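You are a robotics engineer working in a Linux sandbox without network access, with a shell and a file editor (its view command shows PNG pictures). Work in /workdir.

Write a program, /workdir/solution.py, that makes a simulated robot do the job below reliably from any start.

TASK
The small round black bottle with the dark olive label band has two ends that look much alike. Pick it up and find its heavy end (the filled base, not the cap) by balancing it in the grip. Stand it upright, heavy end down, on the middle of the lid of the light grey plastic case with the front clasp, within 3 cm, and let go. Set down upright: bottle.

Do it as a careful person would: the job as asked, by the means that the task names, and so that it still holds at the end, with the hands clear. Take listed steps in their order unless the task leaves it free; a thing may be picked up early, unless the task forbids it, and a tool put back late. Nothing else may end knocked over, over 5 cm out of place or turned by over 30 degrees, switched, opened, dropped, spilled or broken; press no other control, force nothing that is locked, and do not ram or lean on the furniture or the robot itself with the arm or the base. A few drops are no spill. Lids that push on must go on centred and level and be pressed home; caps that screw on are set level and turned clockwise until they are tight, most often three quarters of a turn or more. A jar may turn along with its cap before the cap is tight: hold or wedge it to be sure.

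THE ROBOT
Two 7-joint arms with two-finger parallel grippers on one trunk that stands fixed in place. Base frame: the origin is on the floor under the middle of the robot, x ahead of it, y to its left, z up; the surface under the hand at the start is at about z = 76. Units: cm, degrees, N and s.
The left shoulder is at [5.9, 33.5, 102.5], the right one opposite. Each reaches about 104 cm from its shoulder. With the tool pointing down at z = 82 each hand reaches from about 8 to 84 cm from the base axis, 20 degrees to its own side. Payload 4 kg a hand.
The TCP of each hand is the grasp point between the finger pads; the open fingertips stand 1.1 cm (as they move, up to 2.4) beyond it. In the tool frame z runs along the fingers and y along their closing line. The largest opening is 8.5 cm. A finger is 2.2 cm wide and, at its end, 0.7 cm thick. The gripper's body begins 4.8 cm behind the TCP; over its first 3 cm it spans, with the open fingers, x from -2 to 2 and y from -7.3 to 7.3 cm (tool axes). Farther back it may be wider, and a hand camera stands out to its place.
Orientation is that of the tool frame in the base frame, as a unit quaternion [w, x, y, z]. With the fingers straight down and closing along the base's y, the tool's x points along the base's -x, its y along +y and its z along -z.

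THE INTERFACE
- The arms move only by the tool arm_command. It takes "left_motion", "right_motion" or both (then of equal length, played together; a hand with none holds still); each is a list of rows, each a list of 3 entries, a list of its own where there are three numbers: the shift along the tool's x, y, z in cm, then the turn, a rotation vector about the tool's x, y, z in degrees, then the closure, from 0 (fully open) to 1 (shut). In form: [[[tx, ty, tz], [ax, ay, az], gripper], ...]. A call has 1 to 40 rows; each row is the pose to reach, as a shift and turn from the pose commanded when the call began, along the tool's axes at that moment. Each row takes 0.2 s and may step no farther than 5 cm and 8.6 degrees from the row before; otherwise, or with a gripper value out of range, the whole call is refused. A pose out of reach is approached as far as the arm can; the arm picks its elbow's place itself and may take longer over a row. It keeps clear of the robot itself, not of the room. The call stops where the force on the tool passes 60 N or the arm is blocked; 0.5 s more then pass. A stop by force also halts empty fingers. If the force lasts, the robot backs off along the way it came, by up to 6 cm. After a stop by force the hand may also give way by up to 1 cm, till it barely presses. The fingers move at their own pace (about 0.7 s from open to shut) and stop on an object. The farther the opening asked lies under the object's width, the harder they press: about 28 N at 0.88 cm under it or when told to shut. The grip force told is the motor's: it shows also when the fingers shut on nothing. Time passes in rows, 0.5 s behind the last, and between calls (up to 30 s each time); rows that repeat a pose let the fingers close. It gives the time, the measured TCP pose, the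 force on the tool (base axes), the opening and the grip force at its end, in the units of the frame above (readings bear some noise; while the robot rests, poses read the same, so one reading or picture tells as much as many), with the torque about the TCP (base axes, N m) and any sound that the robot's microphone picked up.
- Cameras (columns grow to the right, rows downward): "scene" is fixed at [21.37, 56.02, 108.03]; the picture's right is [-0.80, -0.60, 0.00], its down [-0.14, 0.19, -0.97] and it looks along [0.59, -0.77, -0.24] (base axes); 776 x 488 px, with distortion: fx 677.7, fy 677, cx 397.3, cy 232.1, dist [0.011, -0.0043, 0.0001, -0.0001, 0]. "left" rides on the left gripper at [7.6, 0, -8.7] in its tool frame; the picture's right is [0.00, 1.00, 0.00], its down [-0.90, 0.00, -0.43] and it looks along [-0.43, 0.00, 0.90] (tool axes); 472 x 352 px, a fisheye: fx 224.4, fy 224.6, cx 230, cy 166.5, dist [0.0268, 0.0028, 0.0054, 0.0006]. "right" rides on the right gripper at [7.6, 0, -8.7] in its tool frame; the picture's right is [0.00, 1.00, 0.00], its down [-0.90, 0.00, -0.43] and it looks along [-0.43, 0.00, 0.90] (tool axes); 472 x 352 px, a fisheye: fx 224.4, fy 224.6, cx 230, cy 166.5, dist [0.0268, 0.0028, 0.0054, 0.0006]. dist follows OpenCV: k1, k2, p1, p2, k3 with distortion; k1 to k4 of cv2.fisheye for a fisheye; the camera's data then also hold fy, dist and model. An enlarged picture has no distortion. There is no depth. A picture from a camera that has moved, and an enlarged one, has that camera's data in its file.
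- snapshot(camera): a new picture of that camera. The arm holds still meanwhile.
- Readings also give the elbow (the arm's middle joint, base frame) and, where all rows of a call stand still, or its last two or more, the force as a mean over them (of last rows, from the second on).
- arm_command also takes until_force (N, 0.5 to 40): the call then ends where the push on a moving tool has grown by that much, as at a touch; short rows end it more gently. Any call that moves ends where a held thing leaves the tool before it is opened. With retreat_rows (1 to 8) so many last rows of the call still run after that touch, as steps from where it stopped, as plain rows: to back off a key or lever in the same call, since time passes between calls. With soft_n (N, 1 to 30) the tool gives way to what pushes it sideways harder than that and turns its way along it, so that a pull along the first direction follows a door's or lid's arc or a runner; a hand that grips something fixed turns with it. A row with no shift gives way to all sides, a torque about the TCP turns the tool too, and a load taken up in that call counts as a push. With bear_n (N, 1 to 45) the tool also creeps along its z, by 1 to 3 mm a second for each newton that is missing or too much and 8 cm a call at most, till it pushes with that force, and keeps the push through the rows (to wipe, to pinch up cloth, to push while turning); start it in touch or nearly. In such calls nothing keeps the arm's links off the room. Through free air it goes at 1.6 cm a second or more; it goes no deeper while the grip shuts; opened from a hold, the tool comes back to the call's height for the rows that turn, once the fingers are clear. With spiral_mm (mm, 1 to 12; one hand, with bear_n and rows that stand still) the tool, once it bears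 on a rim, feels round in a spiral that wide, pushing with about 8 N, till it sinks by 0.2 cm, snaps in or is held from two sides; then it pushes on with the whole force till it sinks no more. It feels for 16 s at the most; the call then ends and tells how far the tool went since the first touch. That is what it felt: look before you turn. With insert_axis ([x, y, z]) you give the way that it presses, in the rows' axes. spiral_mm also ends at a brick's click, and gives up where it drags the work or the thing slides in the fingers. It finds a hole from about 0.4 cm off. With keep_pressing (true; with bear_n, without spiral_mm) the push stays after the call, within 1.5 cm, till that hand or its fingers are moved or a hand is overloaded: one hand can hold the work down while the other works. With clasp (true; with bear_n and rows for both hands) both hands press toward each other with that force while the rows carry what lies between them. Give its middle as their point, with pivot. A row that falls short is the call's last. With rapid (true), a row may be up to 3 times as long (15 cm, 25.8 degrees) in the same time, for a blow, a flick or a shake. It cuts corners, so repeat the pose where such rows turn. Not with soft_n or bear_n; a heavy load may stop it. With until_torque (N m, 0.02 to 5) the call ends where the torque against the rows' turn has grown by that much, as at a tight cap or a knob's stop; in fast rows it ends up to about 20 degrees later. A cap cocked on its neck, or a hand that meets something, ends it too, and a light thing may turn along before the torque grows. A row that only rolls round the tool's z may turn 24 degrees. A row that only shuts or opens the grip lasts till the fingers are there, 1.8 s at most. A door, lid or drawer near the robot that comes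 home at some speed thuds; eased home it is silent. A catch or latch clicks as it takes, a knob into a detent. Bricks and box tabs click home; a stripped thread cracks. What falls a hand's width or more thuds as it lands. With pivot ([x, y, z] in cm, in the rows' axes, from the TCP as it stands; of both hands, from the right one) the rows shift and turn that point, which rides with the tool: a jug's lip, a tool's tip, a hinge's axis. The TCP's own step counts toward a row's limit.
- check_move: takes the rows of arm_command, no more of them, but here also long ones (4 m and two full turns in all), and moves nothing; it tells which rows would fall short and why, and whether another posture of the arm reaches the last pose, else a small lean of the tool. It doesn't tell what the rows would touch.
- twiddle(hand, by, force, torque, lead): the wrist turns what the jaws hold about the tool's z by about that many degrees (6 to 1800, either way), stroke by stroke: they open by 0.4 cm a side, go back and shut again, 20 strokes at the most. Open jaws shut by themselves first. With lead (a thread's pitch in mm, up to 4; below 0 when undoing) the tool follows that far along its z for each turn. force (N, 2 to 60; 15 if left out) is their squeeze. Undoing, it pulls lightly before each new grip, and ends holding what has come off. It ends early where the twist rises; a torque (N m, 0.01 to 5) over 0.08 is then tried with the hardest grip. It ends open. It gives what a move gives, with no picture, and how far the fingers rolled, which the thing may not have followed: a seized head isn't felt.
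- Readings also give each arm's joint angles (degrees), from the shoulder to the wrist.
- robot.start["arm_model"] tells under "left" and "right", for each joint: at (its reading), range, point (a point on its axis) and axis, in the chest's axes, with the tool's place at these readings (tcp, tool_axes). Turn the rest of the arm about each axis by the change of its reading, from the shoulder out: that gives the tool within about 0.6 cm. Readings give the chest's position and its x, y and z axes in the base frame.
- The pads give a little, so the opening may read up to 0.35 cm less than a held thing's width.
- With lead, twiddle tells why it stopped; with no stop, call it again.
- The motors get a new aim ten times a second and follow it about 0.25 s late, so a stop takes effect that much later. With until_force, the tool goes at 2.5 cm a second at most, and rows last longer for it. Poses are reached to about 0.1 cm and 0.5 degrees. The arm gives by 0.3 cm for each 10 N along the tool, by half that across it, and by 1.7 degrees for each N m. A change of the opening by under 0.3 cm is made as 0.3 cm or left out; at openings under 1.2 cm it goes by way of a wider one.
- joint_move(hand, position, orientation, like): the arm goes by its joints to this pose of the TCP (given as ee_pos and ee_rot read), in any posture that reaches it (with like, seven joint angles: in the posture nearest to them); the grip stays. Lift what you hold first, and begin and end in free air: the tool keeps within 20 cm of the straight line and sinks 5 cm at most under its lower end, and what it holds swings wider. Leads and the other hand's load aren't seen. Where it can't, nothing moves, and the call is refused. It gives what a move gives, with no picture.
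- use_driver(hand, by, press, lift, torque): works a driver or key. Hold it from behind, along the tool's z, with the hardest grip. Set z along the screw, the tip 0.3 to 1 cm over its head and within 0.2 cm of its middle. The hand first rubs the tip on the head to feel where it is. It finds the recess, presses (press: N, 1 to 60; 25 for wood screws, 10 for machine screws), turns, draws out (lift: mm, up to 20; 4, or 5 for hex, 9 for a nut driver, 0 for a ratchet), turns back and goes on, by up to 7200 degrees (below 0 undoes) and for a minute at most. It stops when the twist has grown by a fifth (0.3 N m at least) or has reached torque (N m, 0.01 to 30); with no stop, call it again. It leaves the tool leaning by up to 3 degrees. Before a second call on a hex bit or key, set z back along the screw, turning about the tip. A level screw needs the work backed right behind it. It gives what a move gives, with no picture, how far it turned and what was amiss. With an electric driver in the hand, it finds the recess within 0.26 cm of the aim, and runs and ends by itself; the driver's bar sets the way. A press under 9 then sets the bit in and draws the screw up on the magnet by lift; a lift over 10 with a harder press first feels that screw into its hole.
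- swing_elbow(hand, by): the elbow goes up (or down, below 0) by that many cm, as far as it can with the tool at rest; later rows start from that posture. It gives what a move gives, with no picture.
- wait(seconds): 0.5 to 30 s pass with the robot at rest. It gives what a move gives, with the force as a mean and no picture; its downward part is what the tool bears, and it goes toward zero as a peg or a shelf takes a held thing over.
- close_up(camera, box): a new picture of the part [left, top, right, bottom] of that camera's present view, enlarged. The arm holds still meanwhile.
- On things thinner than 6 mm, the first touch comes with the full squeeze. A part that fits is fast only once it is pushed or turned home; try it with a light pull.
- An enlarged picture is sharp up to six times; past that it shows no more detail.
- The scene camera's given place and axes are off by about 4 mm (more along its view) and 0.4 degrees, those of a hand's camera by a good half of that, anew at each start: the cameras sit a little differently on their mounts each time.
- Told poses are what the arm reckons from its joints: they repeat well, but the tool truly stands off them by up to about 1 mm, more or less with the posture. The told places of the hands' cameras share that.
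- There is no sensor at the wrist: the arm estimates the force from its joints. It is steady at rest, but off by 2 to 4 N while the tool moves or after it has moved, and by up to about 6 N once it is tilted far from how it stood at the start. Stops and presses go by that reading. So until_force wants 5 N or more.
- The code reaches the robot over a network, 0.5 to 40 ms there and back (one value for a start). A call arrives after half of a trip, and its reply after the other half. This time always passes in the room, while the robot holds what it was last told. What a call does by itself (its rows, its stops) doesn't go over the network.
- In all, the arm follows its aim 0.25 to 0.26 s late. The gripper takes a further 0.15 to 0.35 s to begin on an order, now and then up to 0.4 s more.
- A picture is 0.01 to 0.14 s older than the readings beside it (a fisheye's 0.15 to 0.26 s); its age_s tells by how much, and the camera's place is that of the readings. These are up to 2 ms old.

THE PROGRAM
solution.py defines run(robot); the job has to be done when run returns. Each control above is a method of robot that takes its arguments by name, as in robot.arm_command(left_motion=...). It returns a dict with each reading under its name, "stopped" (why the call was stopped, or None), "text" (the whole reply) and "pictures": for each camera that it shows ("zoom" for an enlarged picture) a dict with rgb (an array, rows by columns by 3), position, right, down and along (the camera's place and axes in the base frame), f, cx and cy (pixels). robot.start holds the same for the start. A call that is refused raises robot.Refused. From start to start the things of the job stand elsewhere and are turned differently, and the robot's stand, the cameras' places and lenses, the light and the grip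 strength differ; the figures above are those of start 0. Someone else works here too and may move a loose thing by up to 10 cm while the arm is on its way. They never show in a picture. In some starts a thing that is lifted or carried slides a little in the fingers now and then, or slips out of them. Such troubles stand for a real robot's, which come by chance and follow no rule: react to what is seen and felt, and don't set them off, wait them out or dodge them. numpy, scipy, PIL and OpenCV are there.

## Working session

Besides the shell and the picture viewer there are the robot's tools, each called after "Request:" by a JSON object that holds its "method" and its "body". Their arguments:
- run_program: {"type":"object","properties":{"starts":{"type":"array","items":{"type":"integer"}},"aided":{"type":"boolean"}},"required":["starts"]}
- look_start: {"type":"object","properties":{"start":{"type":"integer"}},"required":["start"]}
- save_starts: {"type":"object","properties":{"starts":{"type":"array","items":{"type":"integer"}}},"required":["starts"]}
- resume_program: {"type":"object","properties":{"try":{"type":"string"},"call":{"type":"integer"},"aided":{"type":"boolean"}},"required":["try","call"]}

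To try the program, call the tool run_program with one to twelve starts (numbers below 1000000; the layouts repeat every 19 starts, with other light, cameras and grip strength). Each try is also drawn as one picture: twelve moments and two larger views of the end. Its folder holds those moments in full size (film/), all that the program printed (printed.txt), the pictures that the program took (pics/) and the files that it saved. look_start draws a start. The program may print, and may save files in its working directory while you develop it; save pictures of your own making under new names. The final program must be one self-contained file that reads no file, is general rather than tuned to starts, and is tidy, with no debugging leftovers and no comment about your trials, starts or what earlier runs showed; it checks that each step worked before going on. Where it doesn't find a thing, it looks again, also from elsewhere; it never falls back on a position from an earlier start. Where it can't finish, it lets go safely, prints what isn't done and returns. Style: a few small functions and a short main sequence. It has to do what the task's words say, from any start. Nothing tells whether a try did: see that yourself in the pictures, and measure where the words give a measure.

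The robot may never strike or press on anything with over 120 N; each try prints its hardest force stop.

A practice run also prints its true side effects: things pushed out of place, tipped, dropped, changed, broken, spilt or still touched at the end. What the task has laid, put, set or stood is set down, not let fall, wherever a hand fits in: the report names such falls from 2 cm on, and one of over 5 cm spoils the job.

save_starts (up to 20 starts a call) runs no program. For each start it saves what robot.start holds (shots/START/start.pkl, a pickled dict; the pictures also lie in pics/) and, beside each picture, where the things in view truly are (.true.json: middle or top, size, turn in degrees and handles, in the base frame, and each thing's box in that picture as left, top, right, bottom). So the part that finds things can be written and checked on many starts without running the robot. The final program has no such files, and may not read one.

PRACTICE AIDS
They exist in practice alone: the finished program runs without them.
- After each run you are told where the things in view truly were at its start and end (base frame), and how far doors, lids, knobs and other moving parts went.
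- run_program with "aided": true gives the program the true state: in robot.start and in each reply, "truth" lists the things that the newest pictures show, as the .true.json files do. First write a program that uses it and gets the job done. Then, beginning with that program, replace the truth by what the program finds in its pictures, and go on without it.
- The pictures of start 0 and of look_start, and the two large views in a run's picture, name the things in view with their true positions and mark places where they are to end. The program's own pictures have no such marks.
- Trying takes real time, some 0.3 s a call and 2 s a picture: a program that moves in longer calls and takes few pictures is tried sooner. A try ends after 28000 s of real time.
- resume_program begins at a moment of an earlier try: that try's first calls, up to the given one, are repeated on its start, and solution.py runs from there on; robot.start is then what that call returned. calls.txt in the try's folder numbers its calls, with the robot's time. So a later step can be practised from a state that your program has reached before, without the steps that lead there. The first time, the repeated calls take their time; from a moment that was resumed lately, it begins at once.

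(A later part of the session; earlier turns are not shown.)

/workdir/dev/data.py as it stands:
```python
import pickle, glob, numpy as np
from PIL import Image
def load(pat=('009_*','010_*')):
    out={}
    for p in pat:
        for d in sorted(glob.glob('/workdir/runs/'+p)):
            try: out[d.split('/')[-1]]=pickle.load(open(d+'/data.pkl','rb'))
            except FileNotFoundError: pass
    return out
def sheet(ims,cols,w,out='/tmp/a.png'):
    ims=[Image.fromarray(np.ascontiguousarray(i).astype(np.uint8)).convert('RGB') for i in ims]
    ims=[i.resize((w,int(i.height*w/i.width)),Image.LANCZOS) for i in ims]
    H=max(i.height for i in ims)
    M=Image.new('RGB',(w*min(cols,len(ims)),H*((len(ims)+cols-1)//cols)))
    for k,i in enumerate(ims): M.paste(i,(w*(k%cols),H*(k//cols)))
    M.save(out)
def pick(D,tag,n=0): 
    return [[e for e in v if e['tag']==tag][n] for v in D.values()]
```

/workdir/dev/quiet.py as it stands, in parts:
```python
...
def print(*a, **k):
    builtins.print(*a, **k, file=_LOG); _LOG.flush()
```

View /tmp/a.png

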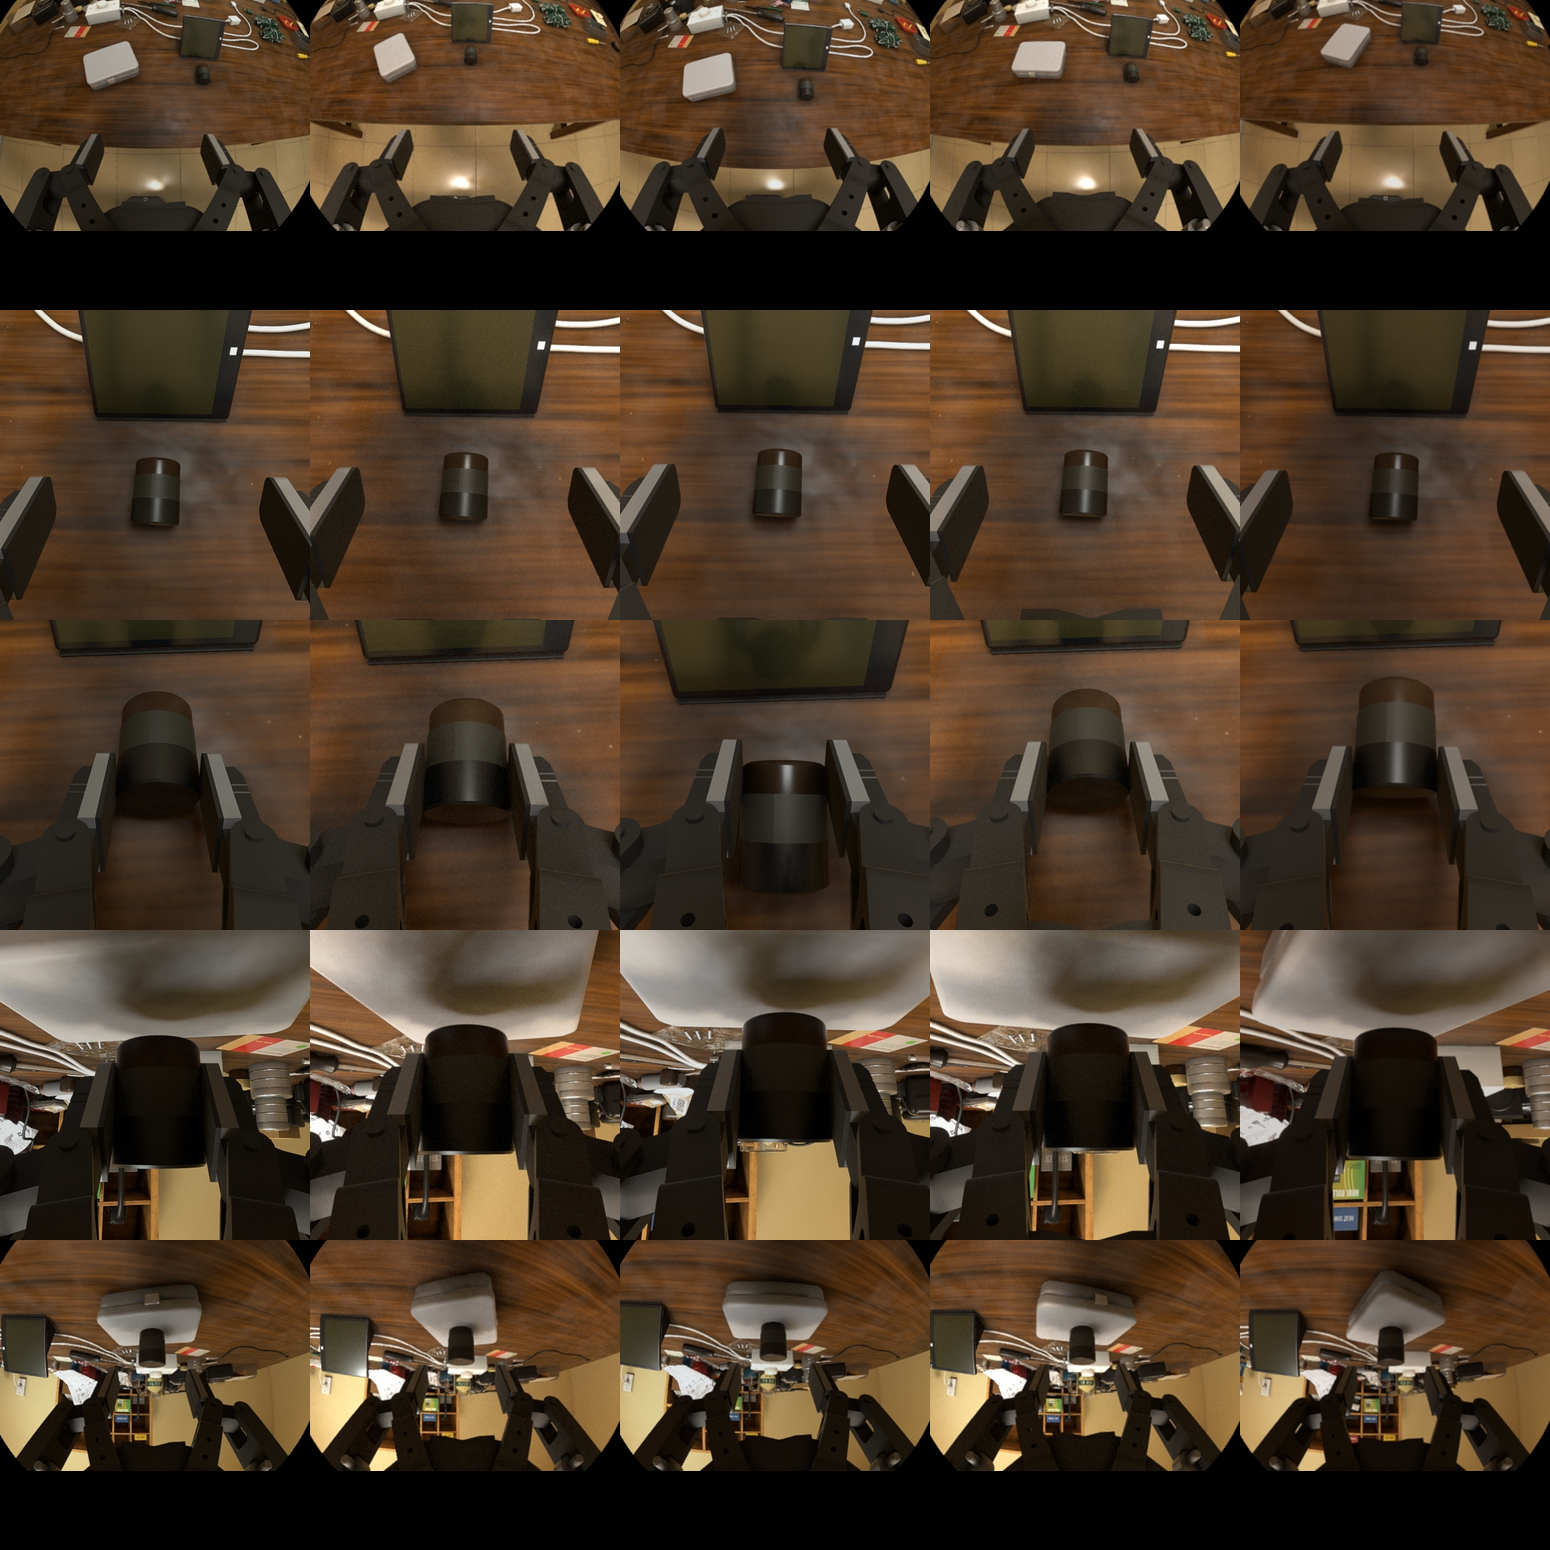

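```bash
cd /workdir/dev; cat > vis.py <<'EOF'
import cv2
import numpy as np
from scipy.ndimage import map_coordinates

TABLE = 76.0
RADIUS, HALF = 1.67, 2.2
RINGS = np.array([-2.18, -0.6, 1.05, 2.15])
CASE = np.array([12.4, 9.4, 4.0])
UP = np.array([0.0, 0.0, 1.0])


def unit(v):
    return v / np.linalg.norm(v, axis=-1, keepdims=True)


def direction(azimuth, elevation=0.0):
    a, e = np.broadcast_arrays(np.radians(azimuth), np.radians(elevation))
    return np.stack([np.cos(e) * np.cos(a), np.cos(e) * np.sin(a), np.sin(e)], -1)


class View:
    def __init__(self, picture, shift=0.0):
        self.data = picture
        self.eye = np.array(picture["position"]) + shift
        self.axes = np.array([picture[k] for k in ("right", "down", "along")])
        self.log = np.log(picture["rgb"].astype(np.float32) + 8)

    def pixels(self, points):
        d, c = (points - self.eye) @ self.axes.T, self.data
        r = np.hypot(d[..., 0], d[..., 1]) + 1e-9
        if c.get("model") == "fisheye":
            t = np.arctan2(r, d[..., 2])
            scale = t * np.polyval([*c["dist"][::-1], 1], t * t) / r
        else:
            scale = 1 / np.maximum(d[..., 2], 0.1)
        return np.stack([c["cx"] + c["f"] * scale * d[..., 0], c["cy"] + c.get("fy", c["f"]) * scale * d[..., 1]], -1)

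    def sampler(self, blur, near):
        image = cv2.GaussianBlur(self.log, (0, 0), max(0.6, blur * self.data["f"] / np.linalg.norm(near - self.eye)))

        def sample(points):
            px = self.pixels(points).astype(np.float32)
            flat = px.reshape(len(px), -1, 2)
            parts = [cv2.remap(image, flat[i:i + 30000], None, cv2.INTER_LINEAR, borderMode=cv2.BORDER_REPLICATE) for i in range(0, len(px), 30000)]
            return np.concatenate(parts).reshape(*px.shape[:-1], 3)
        return sample


def fit(view, edges, rate, guesses, moves, widths):
    rng = np.random.default_rng(0)
    poses, moves = np.array(guesses, float), np.array(moves, float)
    for width in widths:
        sample = view.sampler(0.6 * width, poses[:, :3].mean(0))
        for spread in (1.0, 0.6, 0.3):
            points, normals = edges(poses, view.eye)
            scores = rate((sample(points + width * normals) - sample(points - width * normals)).mean(2))
            best = poses[np.argsort(-scores)[:15]]
            noise = rng.normal(size=(15 * 25, len(moves))) * width * spread
            poses = np.vstack([best, np.repeat(best, 25, 0) + noise @ moves])
    return best[0], scores.max()


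def bottle_edges(poses, eye, sides=True):
    centre, axis = poses[:, None, None, :3], direction(poses[:, 3], poses[:, 4])[:, None, None]
    out = eye - centre
    out = out - axis * (out * axis).sum(-1, keepdims=True)
    front, side = unit(out), unit(np.cross(axis, out))
    t = np.radians(np.linspace(-58, 58, 12))[:, None]
    points = centre + RINGS[:, None, None] * axis + RADIUS * (np.cos(t) * front + np.sin(t) * side)
    normals = np.broadcast_to(axis, points.shape)
    if not sides:
        return points, normals
    c = np.minimum(RADIUS / np.linalg.norm(out, axis=-1, keepdims=True), 1)
    rim = c * front + np.array([-1, 1])[:, None, None] * np.sqrt(1 - c * c) * side
    lines = centre + np.linspace(-2, 2, 12)[:, None] * axis + RADIUS * rim
    return np.concatenate([points, lines], 1), np.concatenate([normals, np.broadcast_to(rim, lines.shape)], 1)


def rate_contrast(steps):
    return np.exp(np.log(np.linalg.norm(steps, axis=-1) + 0.02).mean(1))


def grid(*ranges):
    return np.stack(np.meshgrid(*ranges), -1).reshape(-1, len(ranges))
EOF
cat > t1.py <<'EOF'
from data import *; from vis import *; import vis, time
np.set_printoptions(precision=2, suppress=True, linewidth=200)
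def tpose(e):
    T=e['truth']; b=np.array(T['flux bottle']['centre']); c=np.array(T['flux bottle cap']['centre'])
    az=T['flux bottle']['yaw']+90; el=T['flux bottle']['tilt']-90
    u=direction(az,el); return np.r_[(b-0.2*u+c+1.4*u)/2,az,el]
def draw(v,pts,col=(0,255,0),im=None):
    im=(255*(v.data['rgb']/255.)**0.6).astype(np.uint8).copy() if im is None else im
    for p in v.pixels(pts).reshape(-1,2): cv2.circle(im,(int(round(p[0]*16)),int(round(p[1]*16))),20,col,-1,cv2.LINE_AA,4)
    return im
if __name__=='__main__':
    D=load(); ims=[]; prof=[]
    for name,E in D.items():
        e=[x for x in E if x['tag']=='near'][0]; v=View(e['pic']); t=tpose(e); t0=time.time()
        g=grid(np.arange(-1,1.1,.25),np.arange(-1,1.1,.25),[0],np.arange(-20,21,10),[0])+np.r_[t[:2],77.67,0,0]
        p,s=fit(v,bottle_edges,rate_contrast,g,np.diag([1,1,1,25,25]),(0.25,0.12,0.06))
        g[:,3]+=180; p2,s2=fit(v,bottle_edges,rate_contrast,g,np.diag([1,1,1,25,25]),(0.25,0.12,0.06))
        print(name,p-t,round(s,3),round(s2,3),round(time.time()-t0,2))
        ims.append(draw(v,bottle_edges(p[None],v.eye)[0])[60:330,110:360])
        # profile along axis
        pts,n=bottle_edges(p[None],v.eye); smp=v.sampler(0.02,p[:3]); ss=np.arange(-.3,.301,.02)
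        pr=np.array([np.linalg.norm((smp(pts+(x+.03)*n)-smp(pts+(x-.03)*n)).mean(2)[0],axis=-1) for x in ss]); prof.append(ss[pr.argmax(0)])
    print(np.array(prof).mean(0),np.array(prof).std(0))
    sheet(ims[:4],4,350)
EOF
python3 t1.py
```

```text
009_start0 [-0.09  0.17 -0.27 -0.57 -1.64] 0.657 0.363 0.13
009_start13 [-0.18  0.22  0.34  0.12 -3.26] 0.644 0.274 0.15
010_start21 [-0.41 -0.09  0.41  0.75 -2.75] 0.592 0.287 0.15
010_start23 [ 0.02 -0.12  0.25 -0.64 -3.2 ] 0.666 0.349 0.15
010_start24 [-0.03  0.08  0.29  0.03 -3.11] 0.525 0.371 0.14
010_start25 [ 0.13 -0.1  -0.21 -0.88 -1.09] 0.682 0.261 0.15
010_start26 [ 0.15 -0.31  0.16 -0.87  0.16] 0.7 0.381 0.14
010_start27 [ 0.01  0.03 -0.02 -0.52 -2.01] 0.658 0.353 0.14
010_start28 [ 0.15 -0.07 -0.24  0.06 -2.55] 0.698 0.364 0.14
010_start29 [-0.07  0.22 -0.08 -0.27 -6.72] 0.553 0.339 0.1
010_start30 [-0.08  0.01  0.07 -0.57 -1.59] 0.69 0.353 0.09
010_start31 [-0.03  0.22  0.07  0.43  0.88] 0.512 0.364 0.09
[-0.04  0.01 -0.01  0.   -0.    0.01] [0.11 0.02 0.02 0.02 0.02 0.01]
```

View /tmp/a.png

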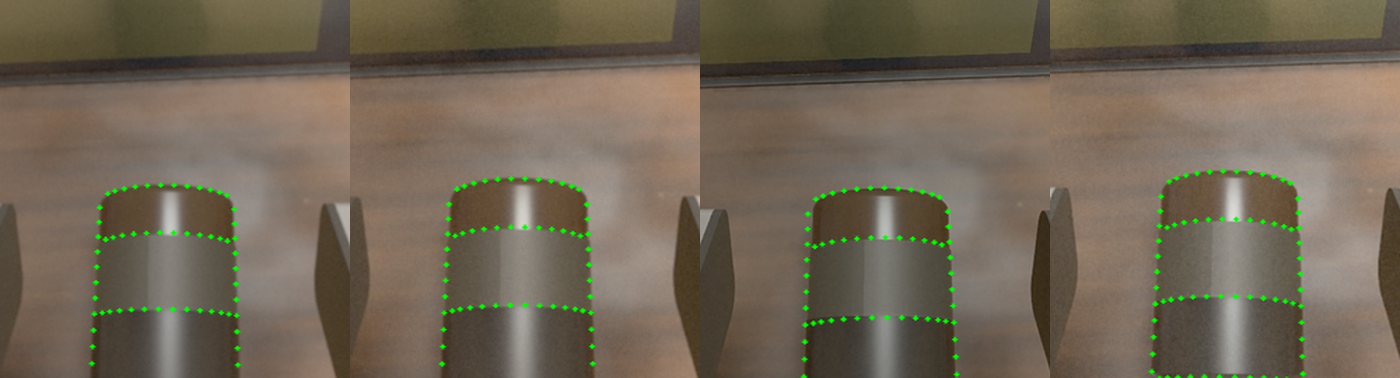

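```bash
cd /workdir; ls; ls dev runs; cat dev/lib.py; cat dev/vis.py; cat dev/data.py; cat dev/t1.py
```

```text
dev
pics
runs
shots
solution.py
start0
dev:
data.py
e1.py
e2.py
e3.py
e4.py
e5.py
e6.py
e7.py
e8.py
lib.py
mont.py
quiet.py
t1.py
vis.py

runs:
002_start0
003_start1
004_start1
005_start1
006_start1
007_start3
008_start3
009_start0
009_start13
010_start21
010_start23
010_start24
010_start25
010_start26
010_start27
010_start28
010_start29
010_start30
010_start31
import numpy as np, pickle
from scipy.spatial.transform import Rotation as Rot
np.set_printoptions(precision=3, suppress=True, linewidth=200)
DOWN = np.diag([-1.0, 1.0, -1.0])
def rot(axis, deg):
    return Rot.from_rotvec(np.radians(deg) * np.asarray(axis, float)).as_matrix()
class Arm:
    def __init__(s, robot, hand):
        s.robot, s.hand, s.last, s.grip = robot, hand, robot.start, 0.0
        s.p, s.Rc = s.pos, s.R
    def read(s, k): return np.array(s.last[f"{s.hand}_{k}"], float)
    @property
    def pos(s): return s.read("ee_pos")
    @property
    def R(s):
        w, x, y, z = s.read("ee_rot"); return Rot.from_quat([x, y, z, w]).as_matrix()
    def rows(s, rows, **kw):
        s.last = s.robot.arm_command(**{f"{s.hand}_motion": rows}, **kw)
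        if s.last["stopped"]: s.p, s.Rc = s.pos, s.R
        else:
            s.p = s.p + s.Rc @ np.array(rows[-1][0]); s.Rc = s.Rc @ Rot.from_rotvec(np.radians(rows[-1][1])).as_matrix()
        return s.last
    def move(s, pos=None, R=None, grip=None, step=3.0, turn=7.0, hold=0, **kw):
        p0, R0 = s.p, s.Rc
        pos = p0 if pos is None else np.asarray(pos, float); R = R0 if R is None else R
        if grip is not None: s.grip = float(grip)
        d = R0.T @ (pos - p0); rv = np.degrees(Rot.from_matrix(R0.T @ R).as_rotvec())
        n = int(min(40-hold,max(1, np.ceil(np.linalg.norm(d) / step), np.ceil(np.linalg.norm(rv) / turn))))
        rows = [[(d * k / n).tolist(), (rv * k / n).tolist(), s.grip] for k in range(1, n + 1)]
        return s.rows(rows + [rows[-1]] * hold, **kw)
    def fingers(s, grip, n=1):
        s.grip = float(grip)
        return s.rows([[[0, 0, 0], [0, 0, 0], s.grip]] * n)
    def wait(s, t):
        s.last = s.robot.wait(seconds=t); return s.last
    def show(s, tag=""):
        print(tag, "t", s.last["t"], "p", s.pos, "F", s.last.get(f"{s.hand}_mean force", s.read("force")), "M", s.read("moment"), "w", s.read("width"), "gf", s.read("grip_force"), s.last["stopped"] or "")
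def truth(r):
    return {t["name"]: t for t in r.get("truth", [])}
def bottle(robot, cam="right"):
    T = truth(robot.snapshot(camera=cam))
    if "flux bottle" not in T: return None
    b = T["flux bottle"]; c = T.get("flux bottle cap", {"centre": None})
    return b["centre"], c["centre"], b["tilt"], b["yaw"]
def att(az, lean, roll):
    return rot([0,0,1], az) @ rot([0,1,0], -lean) @ DOWN @ rot([0,0,1], roll)
def glide(a, pos, A0, A1, step=3.0, turn=7.0):
    A0, A1 = np.array(A0, float), np.array(A1, float); p0 = a.p.copy(); pos = np.array(pos, float)
    n = int(max(1, np.ceil(np.linalg.norm(pos - p0) / step), np.ceil(np.abs(A1 - A0).sum() / turn)))
    poses = [(p0 + (pos - p0) * k / n, att(*(A0 + (A1 - A0) * k / n))) for k in range(1, n + 1)]
    for i in range(0, n, 20):
        rows = [[(a.Rc.T @ (p - a.p)).tolist(), np.degrees(Rot.from_matrix(a.Rc.T @ R).as_rotvec()).tolist(), a.grip] for p, R in poses[i:i+20]]
        a.rows(rows)
        if a.last["stopped"]: print("STOP", a.last["stopped"]); return False
    return True
def bpose(r):
    T = truth(r)
    if "flux bottle" not in T or "flux bottle cap" not in T: return None
    b = np.array(T["flux bottle"]["centre"]); c = np.array(T["flux bottle cap"]["centre"])
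    az = T["flux bottle"]["yaw"] + 90; tilt = T["flux bottle"]["tilt"]
    u = b - c; u /= np.linalg.norm(u)
    return b - 0.2 * u, az, tilt, u
def pinch(a, force, g0):
    g = g0
    for i in range(6):
        a.fingers(0.55); a.fingers(g); a.wait(0.5)
        f = float(a.read("grip_force"))
        if abs(f - force) <= 0.15 * force + 0.05: break
        g += (force - f) / 220 
    return g, f, i + 1
import cv2
import numpy as np
from scipy.ndimage import map_coordinates

TABLE = 76.0
RADIUS, HALF = 1.67, 2.2
RINGS = np.array([-2.18, -0.6, 1.05, 2.15])
CASE = np.array([12.4, 9.4, 4.0])
UP = np.array([0.0, 0.0, 1.0])


def unit(v):
    return v / np.linalg.norm(v, axis=-1, keepdims=True)


def direction(azimuth, elevation=0.0):
    a, e = np.broadcast_arrays(np.radians(azimuth), np.radians(elevation))
    return np.stack([np.cos(e) * np.cos(a), np.cos(e) * np.sin(a), np.sin(e)], -1)


class View:
    def __init__(self, picture, shift=0.0):
        self.data = picture
        self.eye = np.array(picture["position"]) + shift
        self.axes = np.array([picture[k] for k in ("right", "down", "along")])
        self.log = np.log(picture["rgb"].astype(np.float32) + 8)

    def pixels(self, points):
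        d, c = (points - self.eye) @ self.axes.T, self.data
        r = np.hypot(d[..., 0], d[..., 1]) + 1e-9
        if c.get("model") == "fisheye":
            t = np.arctan2(r, d[..., 2])
            scale = t * np.polyval([*c["dist"][::-1], 1], t * t) / r
        else:
            scale = 1 / np.maximum(d[..., 2], 0.1)
        return np.stack([c["cx"] + c["f"] * scale * d[..., 0], c["cy"] + c.get("fy", c["f"]) * scale * d[..., 1]], -1)

    def sampler(self, blur, near):
        image = cv2.GaussianBlur(self.log, (0, 0), max(0.6, blur * self.data["f"] / np.linalg.norm(near - self.eye)))

        def sample(points):
            px = self.pixels(points).astype(np.float32)
            flat = px.reshape(len(px), -1, 2)
            parts = [cv2.remap(image, flat[i:i + 30000], None, cv2.INTER_LINEAR, borderMode=cv2.BORDER_REPLICATE) for i in range(0, len(px), 30000)]
            return np.concatenate(parts).reshape(*px.shape[:-1], 3)
        return sample


def fit(view, edges, rate, guesses, moves, widths):
    rng = np.random.default_rng(0)
    poses, moves = np.array(guesses, float), np.array(moves, float)
    for width in widths:
        sample = view.sampler(0.6 * width, poses[:, :3].mean(0))
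        for spread in (1.0, 0.6, 0.3):
            points, normals = edges(poses, view.eye)
            scores = rate((sample(points + width * normals) - sample(points - width * normals)).mean(2))
            best = poses[np.argsort(-scores)[:15]]
            noise = rng.normal(size=(15 * 25, len(moves))) * width * spread
            poses = np.vstack([best, np.repeat(best, 25, 0) + noise @ moves])
    return best[0], scores.max()


def bottle_edges(poses, eye, sides=True):
    centre, axis = poses[:, None, None, :3], direction(poses[:, 3], poses[:, 4])[:, None, None]
    out = eye - centre
    out = out - axis * (out * axis).sum(-1, keepdims=True)
    front, side = unit(out), unit(np.cross(axis, out))
    t = np.radians(np.linspace(-58, 58, 12))[:, None]
    points = centre + RINGS[:, None, None] * axis + RADIUS * (np.cos(t) * front + np.sin(t) * side)
    normals = np.broadcast_to(axis, points.shape)
    if not sides:
        return points, normals
    c = np.minimum(RADIUS / np.linalg.norm(out, axis=-1, keepdims=True), 1)
    rim = c * front + np.array([-1, 1])[:, None, None] * np.sqrt(1 - c * c) * side
    lines = centre + np.linspace(-2, 2, 12)[:, None] * axis + RADIUS * rim
    return np.concatenate([points, lines], 1), np.concatenate([normals, np.broadcast_to(rim, lines.shape)], 1)


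def rate_contrast(steps):
    return np.exp(np.log(np.linalg.norm(steps, axis=-1) + 0.02).mean(1))


def grid(*ranges):
    return np.stack(np.meshgrid(*ranges), -1).reshape(-1, len(ranges))
import pickle, glob, numpy as np
from PIL import Image
def load(pat=('009_*','010_*')):
    out={}
    for p in pat:
        for d in sorted(glob.glob('/workdir/runs/'+p)):
            try: out[d.split('/')[-1]]=pickle.load(open(d+'/data.pkl','rb'))
            except FileNotFoundError: pass
    return out
def sheet(ims,cols,w,out='/tmp/a.png'):
    ims=[Image.fromarray(np.ascontiguousarray(i).astype(np.uint8)).convert('RGB') for i in ims]
    ims=[i.resize((w,int(i.height*w/i.width)),Image.LANCZOS) for i in ims]
    H=max(i.height for i in ims)
    M=Image.new('RGB',(w*min(cols,len(ims)),H*((len(ims)+cols-1)//cols)))
    for k,i in enumerate(ims): M.paste(i,(w*(k%cols),H*(k//cols)))
    M.save(out)
def pick(D,tag,n=0): 
    return [[e for e in v if e['tag']==tag][n] for v in D.values()]
from data import *; from vis import *; import vis, time
np.set_printoptions(precision=2, suppress=True, linewidth=200)
def tpose(e):
    T=e['truth']; b=np.array(T['flux bottle']['centre']); c=np.array(T['flux bottle cap']['centre'])
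    az=T['flux bottle']['yaw']+90; el=T['flux bottle']['tilt']-90
    u=direction(az,el); return np.r_[(b-0.2*u+c+1.4*u)/2,az,el]
def draw(v,pts,col=(0,255,0),im=None):
    im=(255*(v.data['rgb']/255.)**0.6).astype(np.uint8).copy() if im is None else im
    for p in v.pixels(pts).reshape(-1,2): cv2.circle(im,(int(round(p[0]*16)),int(round(p[1]*16))),20,col,-1,cv2.LINE_AA,4)
    return im
if __name__=='__main__':
    D=load(); ims=[]; prof=[]
    for name,E in D.items():
        e=[x for x in E if x['tag']=='near'][0]; v=View(e['pic']); t=tpose(e); t0=time.time()
        g=grid(np.arange(-1,1.1,.25),np.arange(-1,1.1,.25),[0],np.arange(-20,21,10),[0])+np.r_[t[:2],77.67,0,0]
        p,s=fit(v,bottle_edges,rate_contrast,g,np.diag([1,1,1,25,25]),(0.25,0.12,0.06))
        g[:,3]+=180; p2,s2=fit(v,bottle_edges,rate_contrast,g,np.diag([1,1,1,25,25]),(0.25,0.12,0.06))
        print(name,p-t,round(s,3),round(s2,3),round(time.time()-t0,2))
        ims.append(draw(v,bottle_edges(p[None],v.eye)[0])[60:330,110:360])
        # profile along axis
        pts,n=bottle_edges(p[None],v.eye); smp=v.sampler(0.02,p[:3]); ss=np.arange(-.3,.301,.02)
        pr=np.array([np.linalg.norm((smp(pts+(x+.03)*n)-smp(pts+(x-.03)*n)).mean(2)[0],axis=-1) for x in ss]); prof.append(ss[pr.argmax(0)])
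    print(np.array(prof).mean(0),np.array(prof).std(0))
    sheet(ims[:4],4,350)
```

```bash
cd /workdir; cat dev/e8.py; cat dev/quiet.py; cat dev/mont.py; nproc; free -g
```

```text
DATA = []
def shot(robot, a, tag, box=None, cam="right"):
    r = robot.close_up(camera=cam, box=box) if box else robot.snapshot(camera=cam)
    pic = r["pictures"]["zoom" if box else cam]
    T = truth(r)
    DATA.append(dict(tag=tag, pic=pic, truth={k: T[k] for k in T if k in ("flux bottle", "flux bottle cap", "socket set case", "desk display")}, pos=a.pos, R=a.R, width=float(a.read("width"))))
    return r
def state(r):
    m = bpose(r)
    if m is None: return None
    mid, az, tilt, u = m
    s = 1 if u[0] > 0 else -1
    return mid, (az + 90) % 180 - 90, (90 - tilt) * s, u
def head(az): return np.array([np.cos(np.radians(az)), np.sin(np.radians(az)), 0])
BOX = [140, 110, 320, 290]
def run(robot):
    try: job(robot)
    finally: pickle.dump(DATA, open("data.pkl", "wb"))
def job(robot):
    a = Arm(robot, "right"); l = Arm(robot, "left")
    l.move([40, 42, 105])
    A = (0, 45, 180)
    glide(a, [49, -4, 95], (0, 0, 0), A); a.move(hold=1)
    shot(robot, a, "pads", BOX[:0] + [110, 150, 350, 290])
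    r = shot(robot, a, "survey")
    print("start", state(robot.start)[:3], "survey", state(r)[:3], truth(robot.start)["socket set case"]["centre"])
    mid, az, sink, u = state(r)
    a.move(mid + [-2, 0, 10], hold=1); r = shot(robot, a, "hover", [130, 90, 330, 290])
    mid, az, sink, u = state(r); print("hover", mid, az)
    glide(a, mid + [-1, 0, 5.5], A, (az, 45, 180)); A = (az, 45, 180); a.move(grip=0.35, hold=2)
    r = shot(robot, a, "near", BOX); mid, az, sink, u = state(r); print("near", mid, az)
    G = {-1: 0.615, 1: 0.625}; F = {-1: 2.8, 1: 2.8}
    for ratio in (1.9, 2.4):
        for side in (-1, 1):
            R = att(az, 45, 180); mid[2] = 77.66; tries = []
            for i in range(8):
                x = side * min(1.9, F[side] / ratio)
                p = mid + x * head(az) - [0, 0, 0.4] - R @ [-1.1, 0, 2.3]
                if np.linalg.norm(p - a.p) > 0.02: a.move(p, R, step=0.8, hold=1)
                a.fingers(G[side]); f = float(a.read("grip_force"))
                if 1.0 < f < 6: f = np.mean([f] + [float(a.wait(0.5)["right_grip_force"]) for i in range(2)])
                tries.append((round(G[side], 3), round(float(f), 1)))
                if f < 1.5: G[side] += 0.005
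                elif f > 4.6: G[side] -= 0.005
                else:
                    ok = abs(min(1.9, f / ratio) - abs(x)) < 0.2
                    F[side] = f
                    if ok: break
                a.fingers(0.55)
            else:
                print("no pinch", side, tries); continue
            m0 = state(shot(robot, a, "pinch", BOX)); xt = (a.pos + a.R @ [-1.1, 0, 2.3] - m0[0]) @ head(az)
            a.move(p + [0, 0, 1.2], step=0.15, hold=2); st = a.last["stopped"]; f2 = a.read("grip_force")
            m = state(shot(robot, a, "lifted", BOX))
            a.move(p, step=0.25, hold=1); a.fingers(0.5)
            print(f"TRIAL x {xt:.2f} f {f:.2f} {f2} r {f/abs(xt):.2f} dz {(m[0]-m0[0])[2]:.1f} sink {m[2]} {st or ''}", tries)
            mid, az, sink, u = state(a.last)
    for attempt in range(3):
        r = shot(robot, a, "regrip", BOX); mid, az, sink, u = state(r); mid[2] = 77.66
        R = att(az, 45, 180); p = mid - [0, 0, 1.25] - R @ [-1.1, 0, 2.3]
        a.move(p, R, step=0.8, hold=1); a.fingers(1.0); a.show("grip")
        a.move(p + [0, 0, 3], step=0.5, hold=1); a.show("lift")
        if a.read("width") > 2.5: break
        print("LOST at lift", state(a.last)); a.fingers(0.35); a.move(p + [0, 0, 4])
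    shot(robot, a, "held", BOX)
    glide(a, a.p + [-2, 0, 0], (az, 45, 180), (az, 45, 0)); a.show("turned")
    r = shot(robot, a, "held2", BOX); print("in hand", bpose(r), a.R.T @ (bpose(r)[0] - a.pos))
    if a.read("width") < 2.5: print("LOST in turn"); return
    case = np.array(truth(robot.snapshot(camera="scene"))["socket set case"]["centre"]); case[2] = 80
    az2 = np.degrees(np.arctan2(case[1] + 33.5, case[0] - 5.9)) - 20
    a.move(a.p + [-2, 0, 5])
    glide(a, case - 10 * head(az2) + [0, 0, 9], (az, 45, 0), (az2, 45, 0)); a.move(hold=1); a.show("before case"); print(a.last["right_joint angles"])
    r = shot(robot, a, "case"); case = np.array(truth(r)["socket set case"]["centre"]); case[2] = 80; print("case", case)
    if a.read("width") < 2.5: print("LOST in carry", bpose(r)); return
    off = a.R @ (R.T @ (mid - p))
    q = case + [0, 0, 2.2] - off
    a.move(q + [0, 0, 1.5], hold=1); a.show("over"); print(a.last["right_joint angles"])
    r = shot(robot, a, "held3", BOX); print("in hand", bpose(r), a.R.T @ (bpose(r)[0] - a.pos))
    a.move(q + [0, 0, -1.0], step=0.1, until_force=6); a.show(f"touch {q[2]:.2f}")
    a.fingers(0.3); a.show("open")
    a.move(a.p - 7 * a.Rc[:, 2], step=1.5, hold=1)
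    r = shot(robot, a, "stood"); print("END", bpose(r))
    r = shot(robot, a, "stoodzoom", [140, 40, 320, 220])
import builtins
_LOG = open("log.txt", "w")
def print(*a, **k):
    builtins.print(*a, **k, file=_LOG); _LOG.flush()
import sys
from PIL import Image
def mont(files, out, cols=4, w=None):
    ims=[Image.open(f).convert('RGB') for f in files]
    if w: ims=[i.resize((w,int(i.height*w/i.width))) for i in ims]
    W=max(i.width for i in ims); H=max(i.height for i in ims)
    M=Image.new('RGB',(W*min(cols,len(ims)),H*((len(ims)+cols-1)//cols)))
    for k,i in enumerate(ims): M.paste(i,(W*(k%cols),H*(k//cols)))
    M.save(out)
if __name__=='__main__': mont(sys.argv[3:], '/tmp/a.png', int(sys.argv[1]), int(sys.argv[2]) or None)
2
               total        used        free      shared  buff/cache   available
Mem:               3           0           3           0           0           3
Swap:              0           0           0
```

```bash
cd /workdir/dev; python -c "
from data import *
D=load()
print(list(D))
E=list(D.values())
ims=[]
for k in (0,3,7):
    for tag in ('pads','survey','hover','near'):
        ims.append([e for e in E[k] if e['tag']==tag][0]['pic']['rgb'])
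sheet(ims,4,400)
"; ls /workdir/runs/010_start21 /workdir/runs/010_start21/film
```

```text
['009_start0', '009_start13', '010_start21', '010_start23', '010_start24', '010_start25', '010_start26', '010_start27', '010_start28', '010_start29', '010_start30', '010_start31']
/workdir/runs/010_start21:
calls.txt
data.pkl
film
film.png
log.txt
pics
printed.txt
solution.py

/workdir/runs/010_start21/film:
00_0s.png
01_14s.png
02_19s.png
03_31s.png
04_42s.png
05_49s.png
06_61s.png
07_67s.png
08_78s.png
09_84s.png
10_89s.png
11_97s.png
```

View /tmp/a.png

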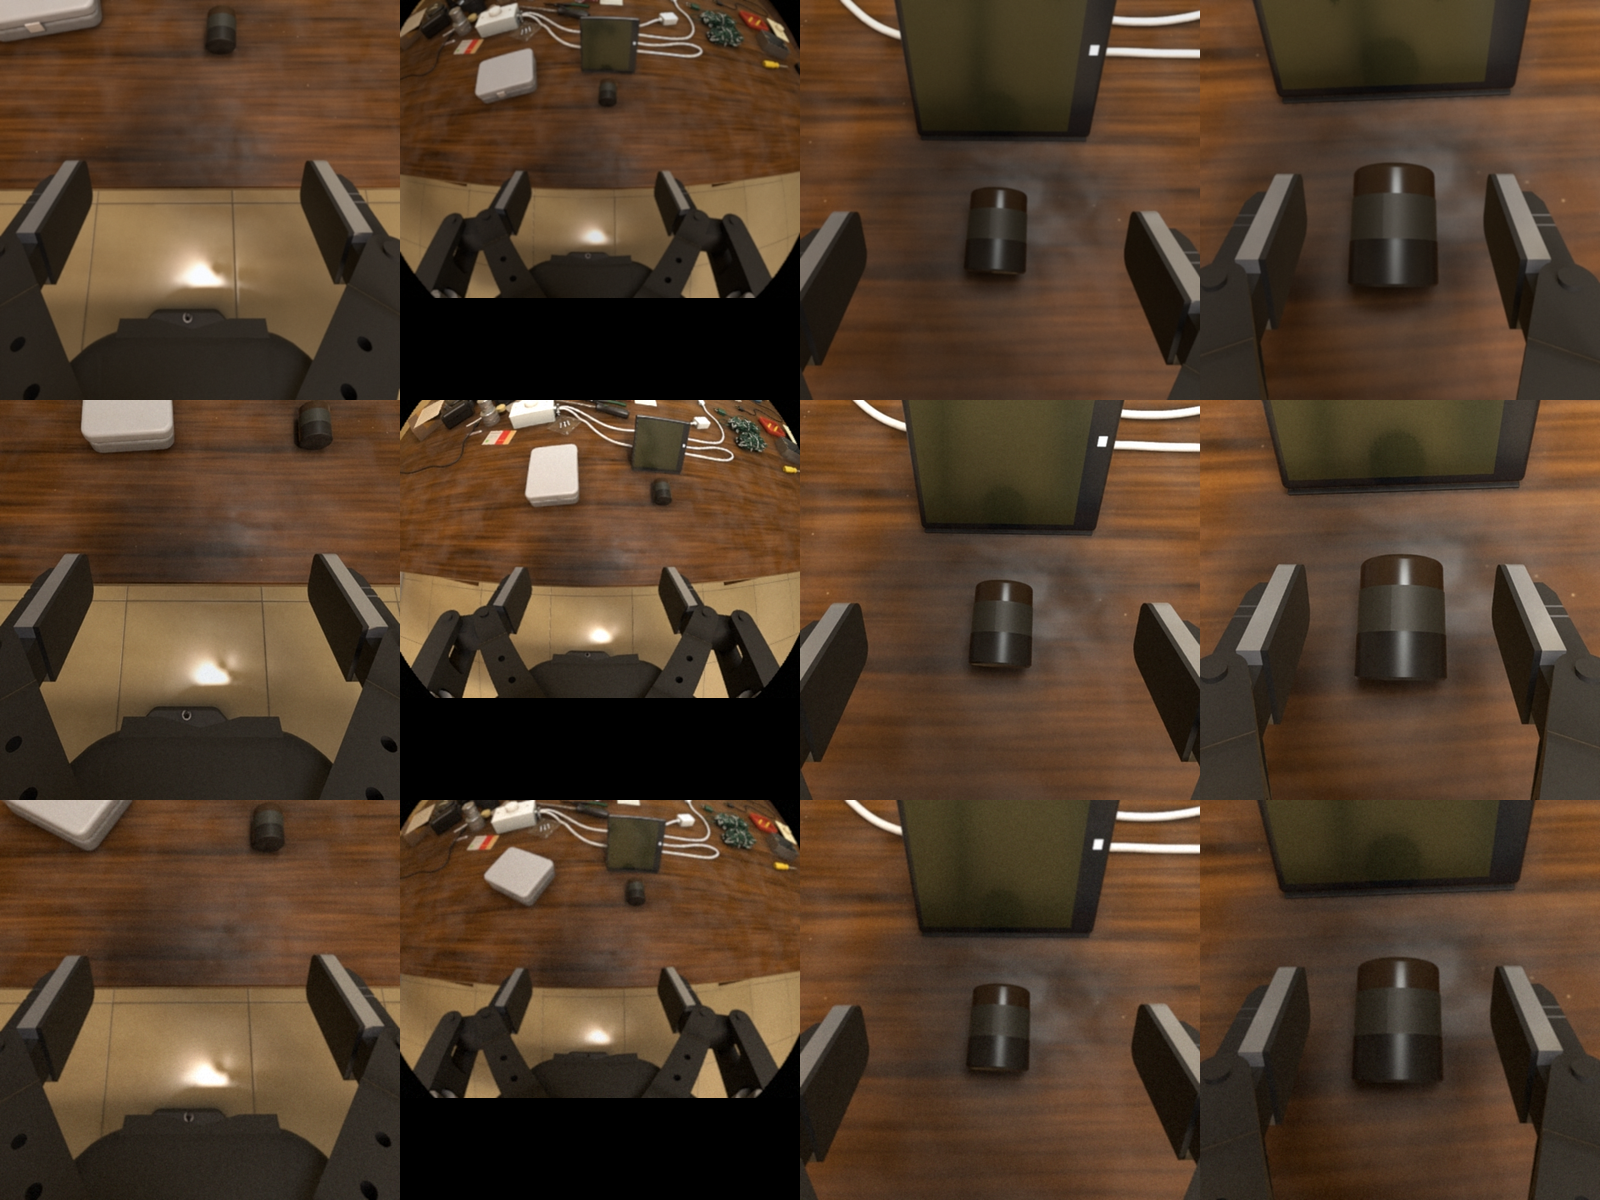

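```bash
cd /workdir/dev; python -c "
from data import *
D=load()
E=list(D.values())
ims=[]
for k in (0,4):
    for tag in ('pinch','lifted','regrip','held','held2','case','held3','stood'):
        ims.append([e for e in E[k] if e['tag']==tag][0]['pic']['rgb'])
sheet(ims,4,380)
"
```

```text
(no output)
```

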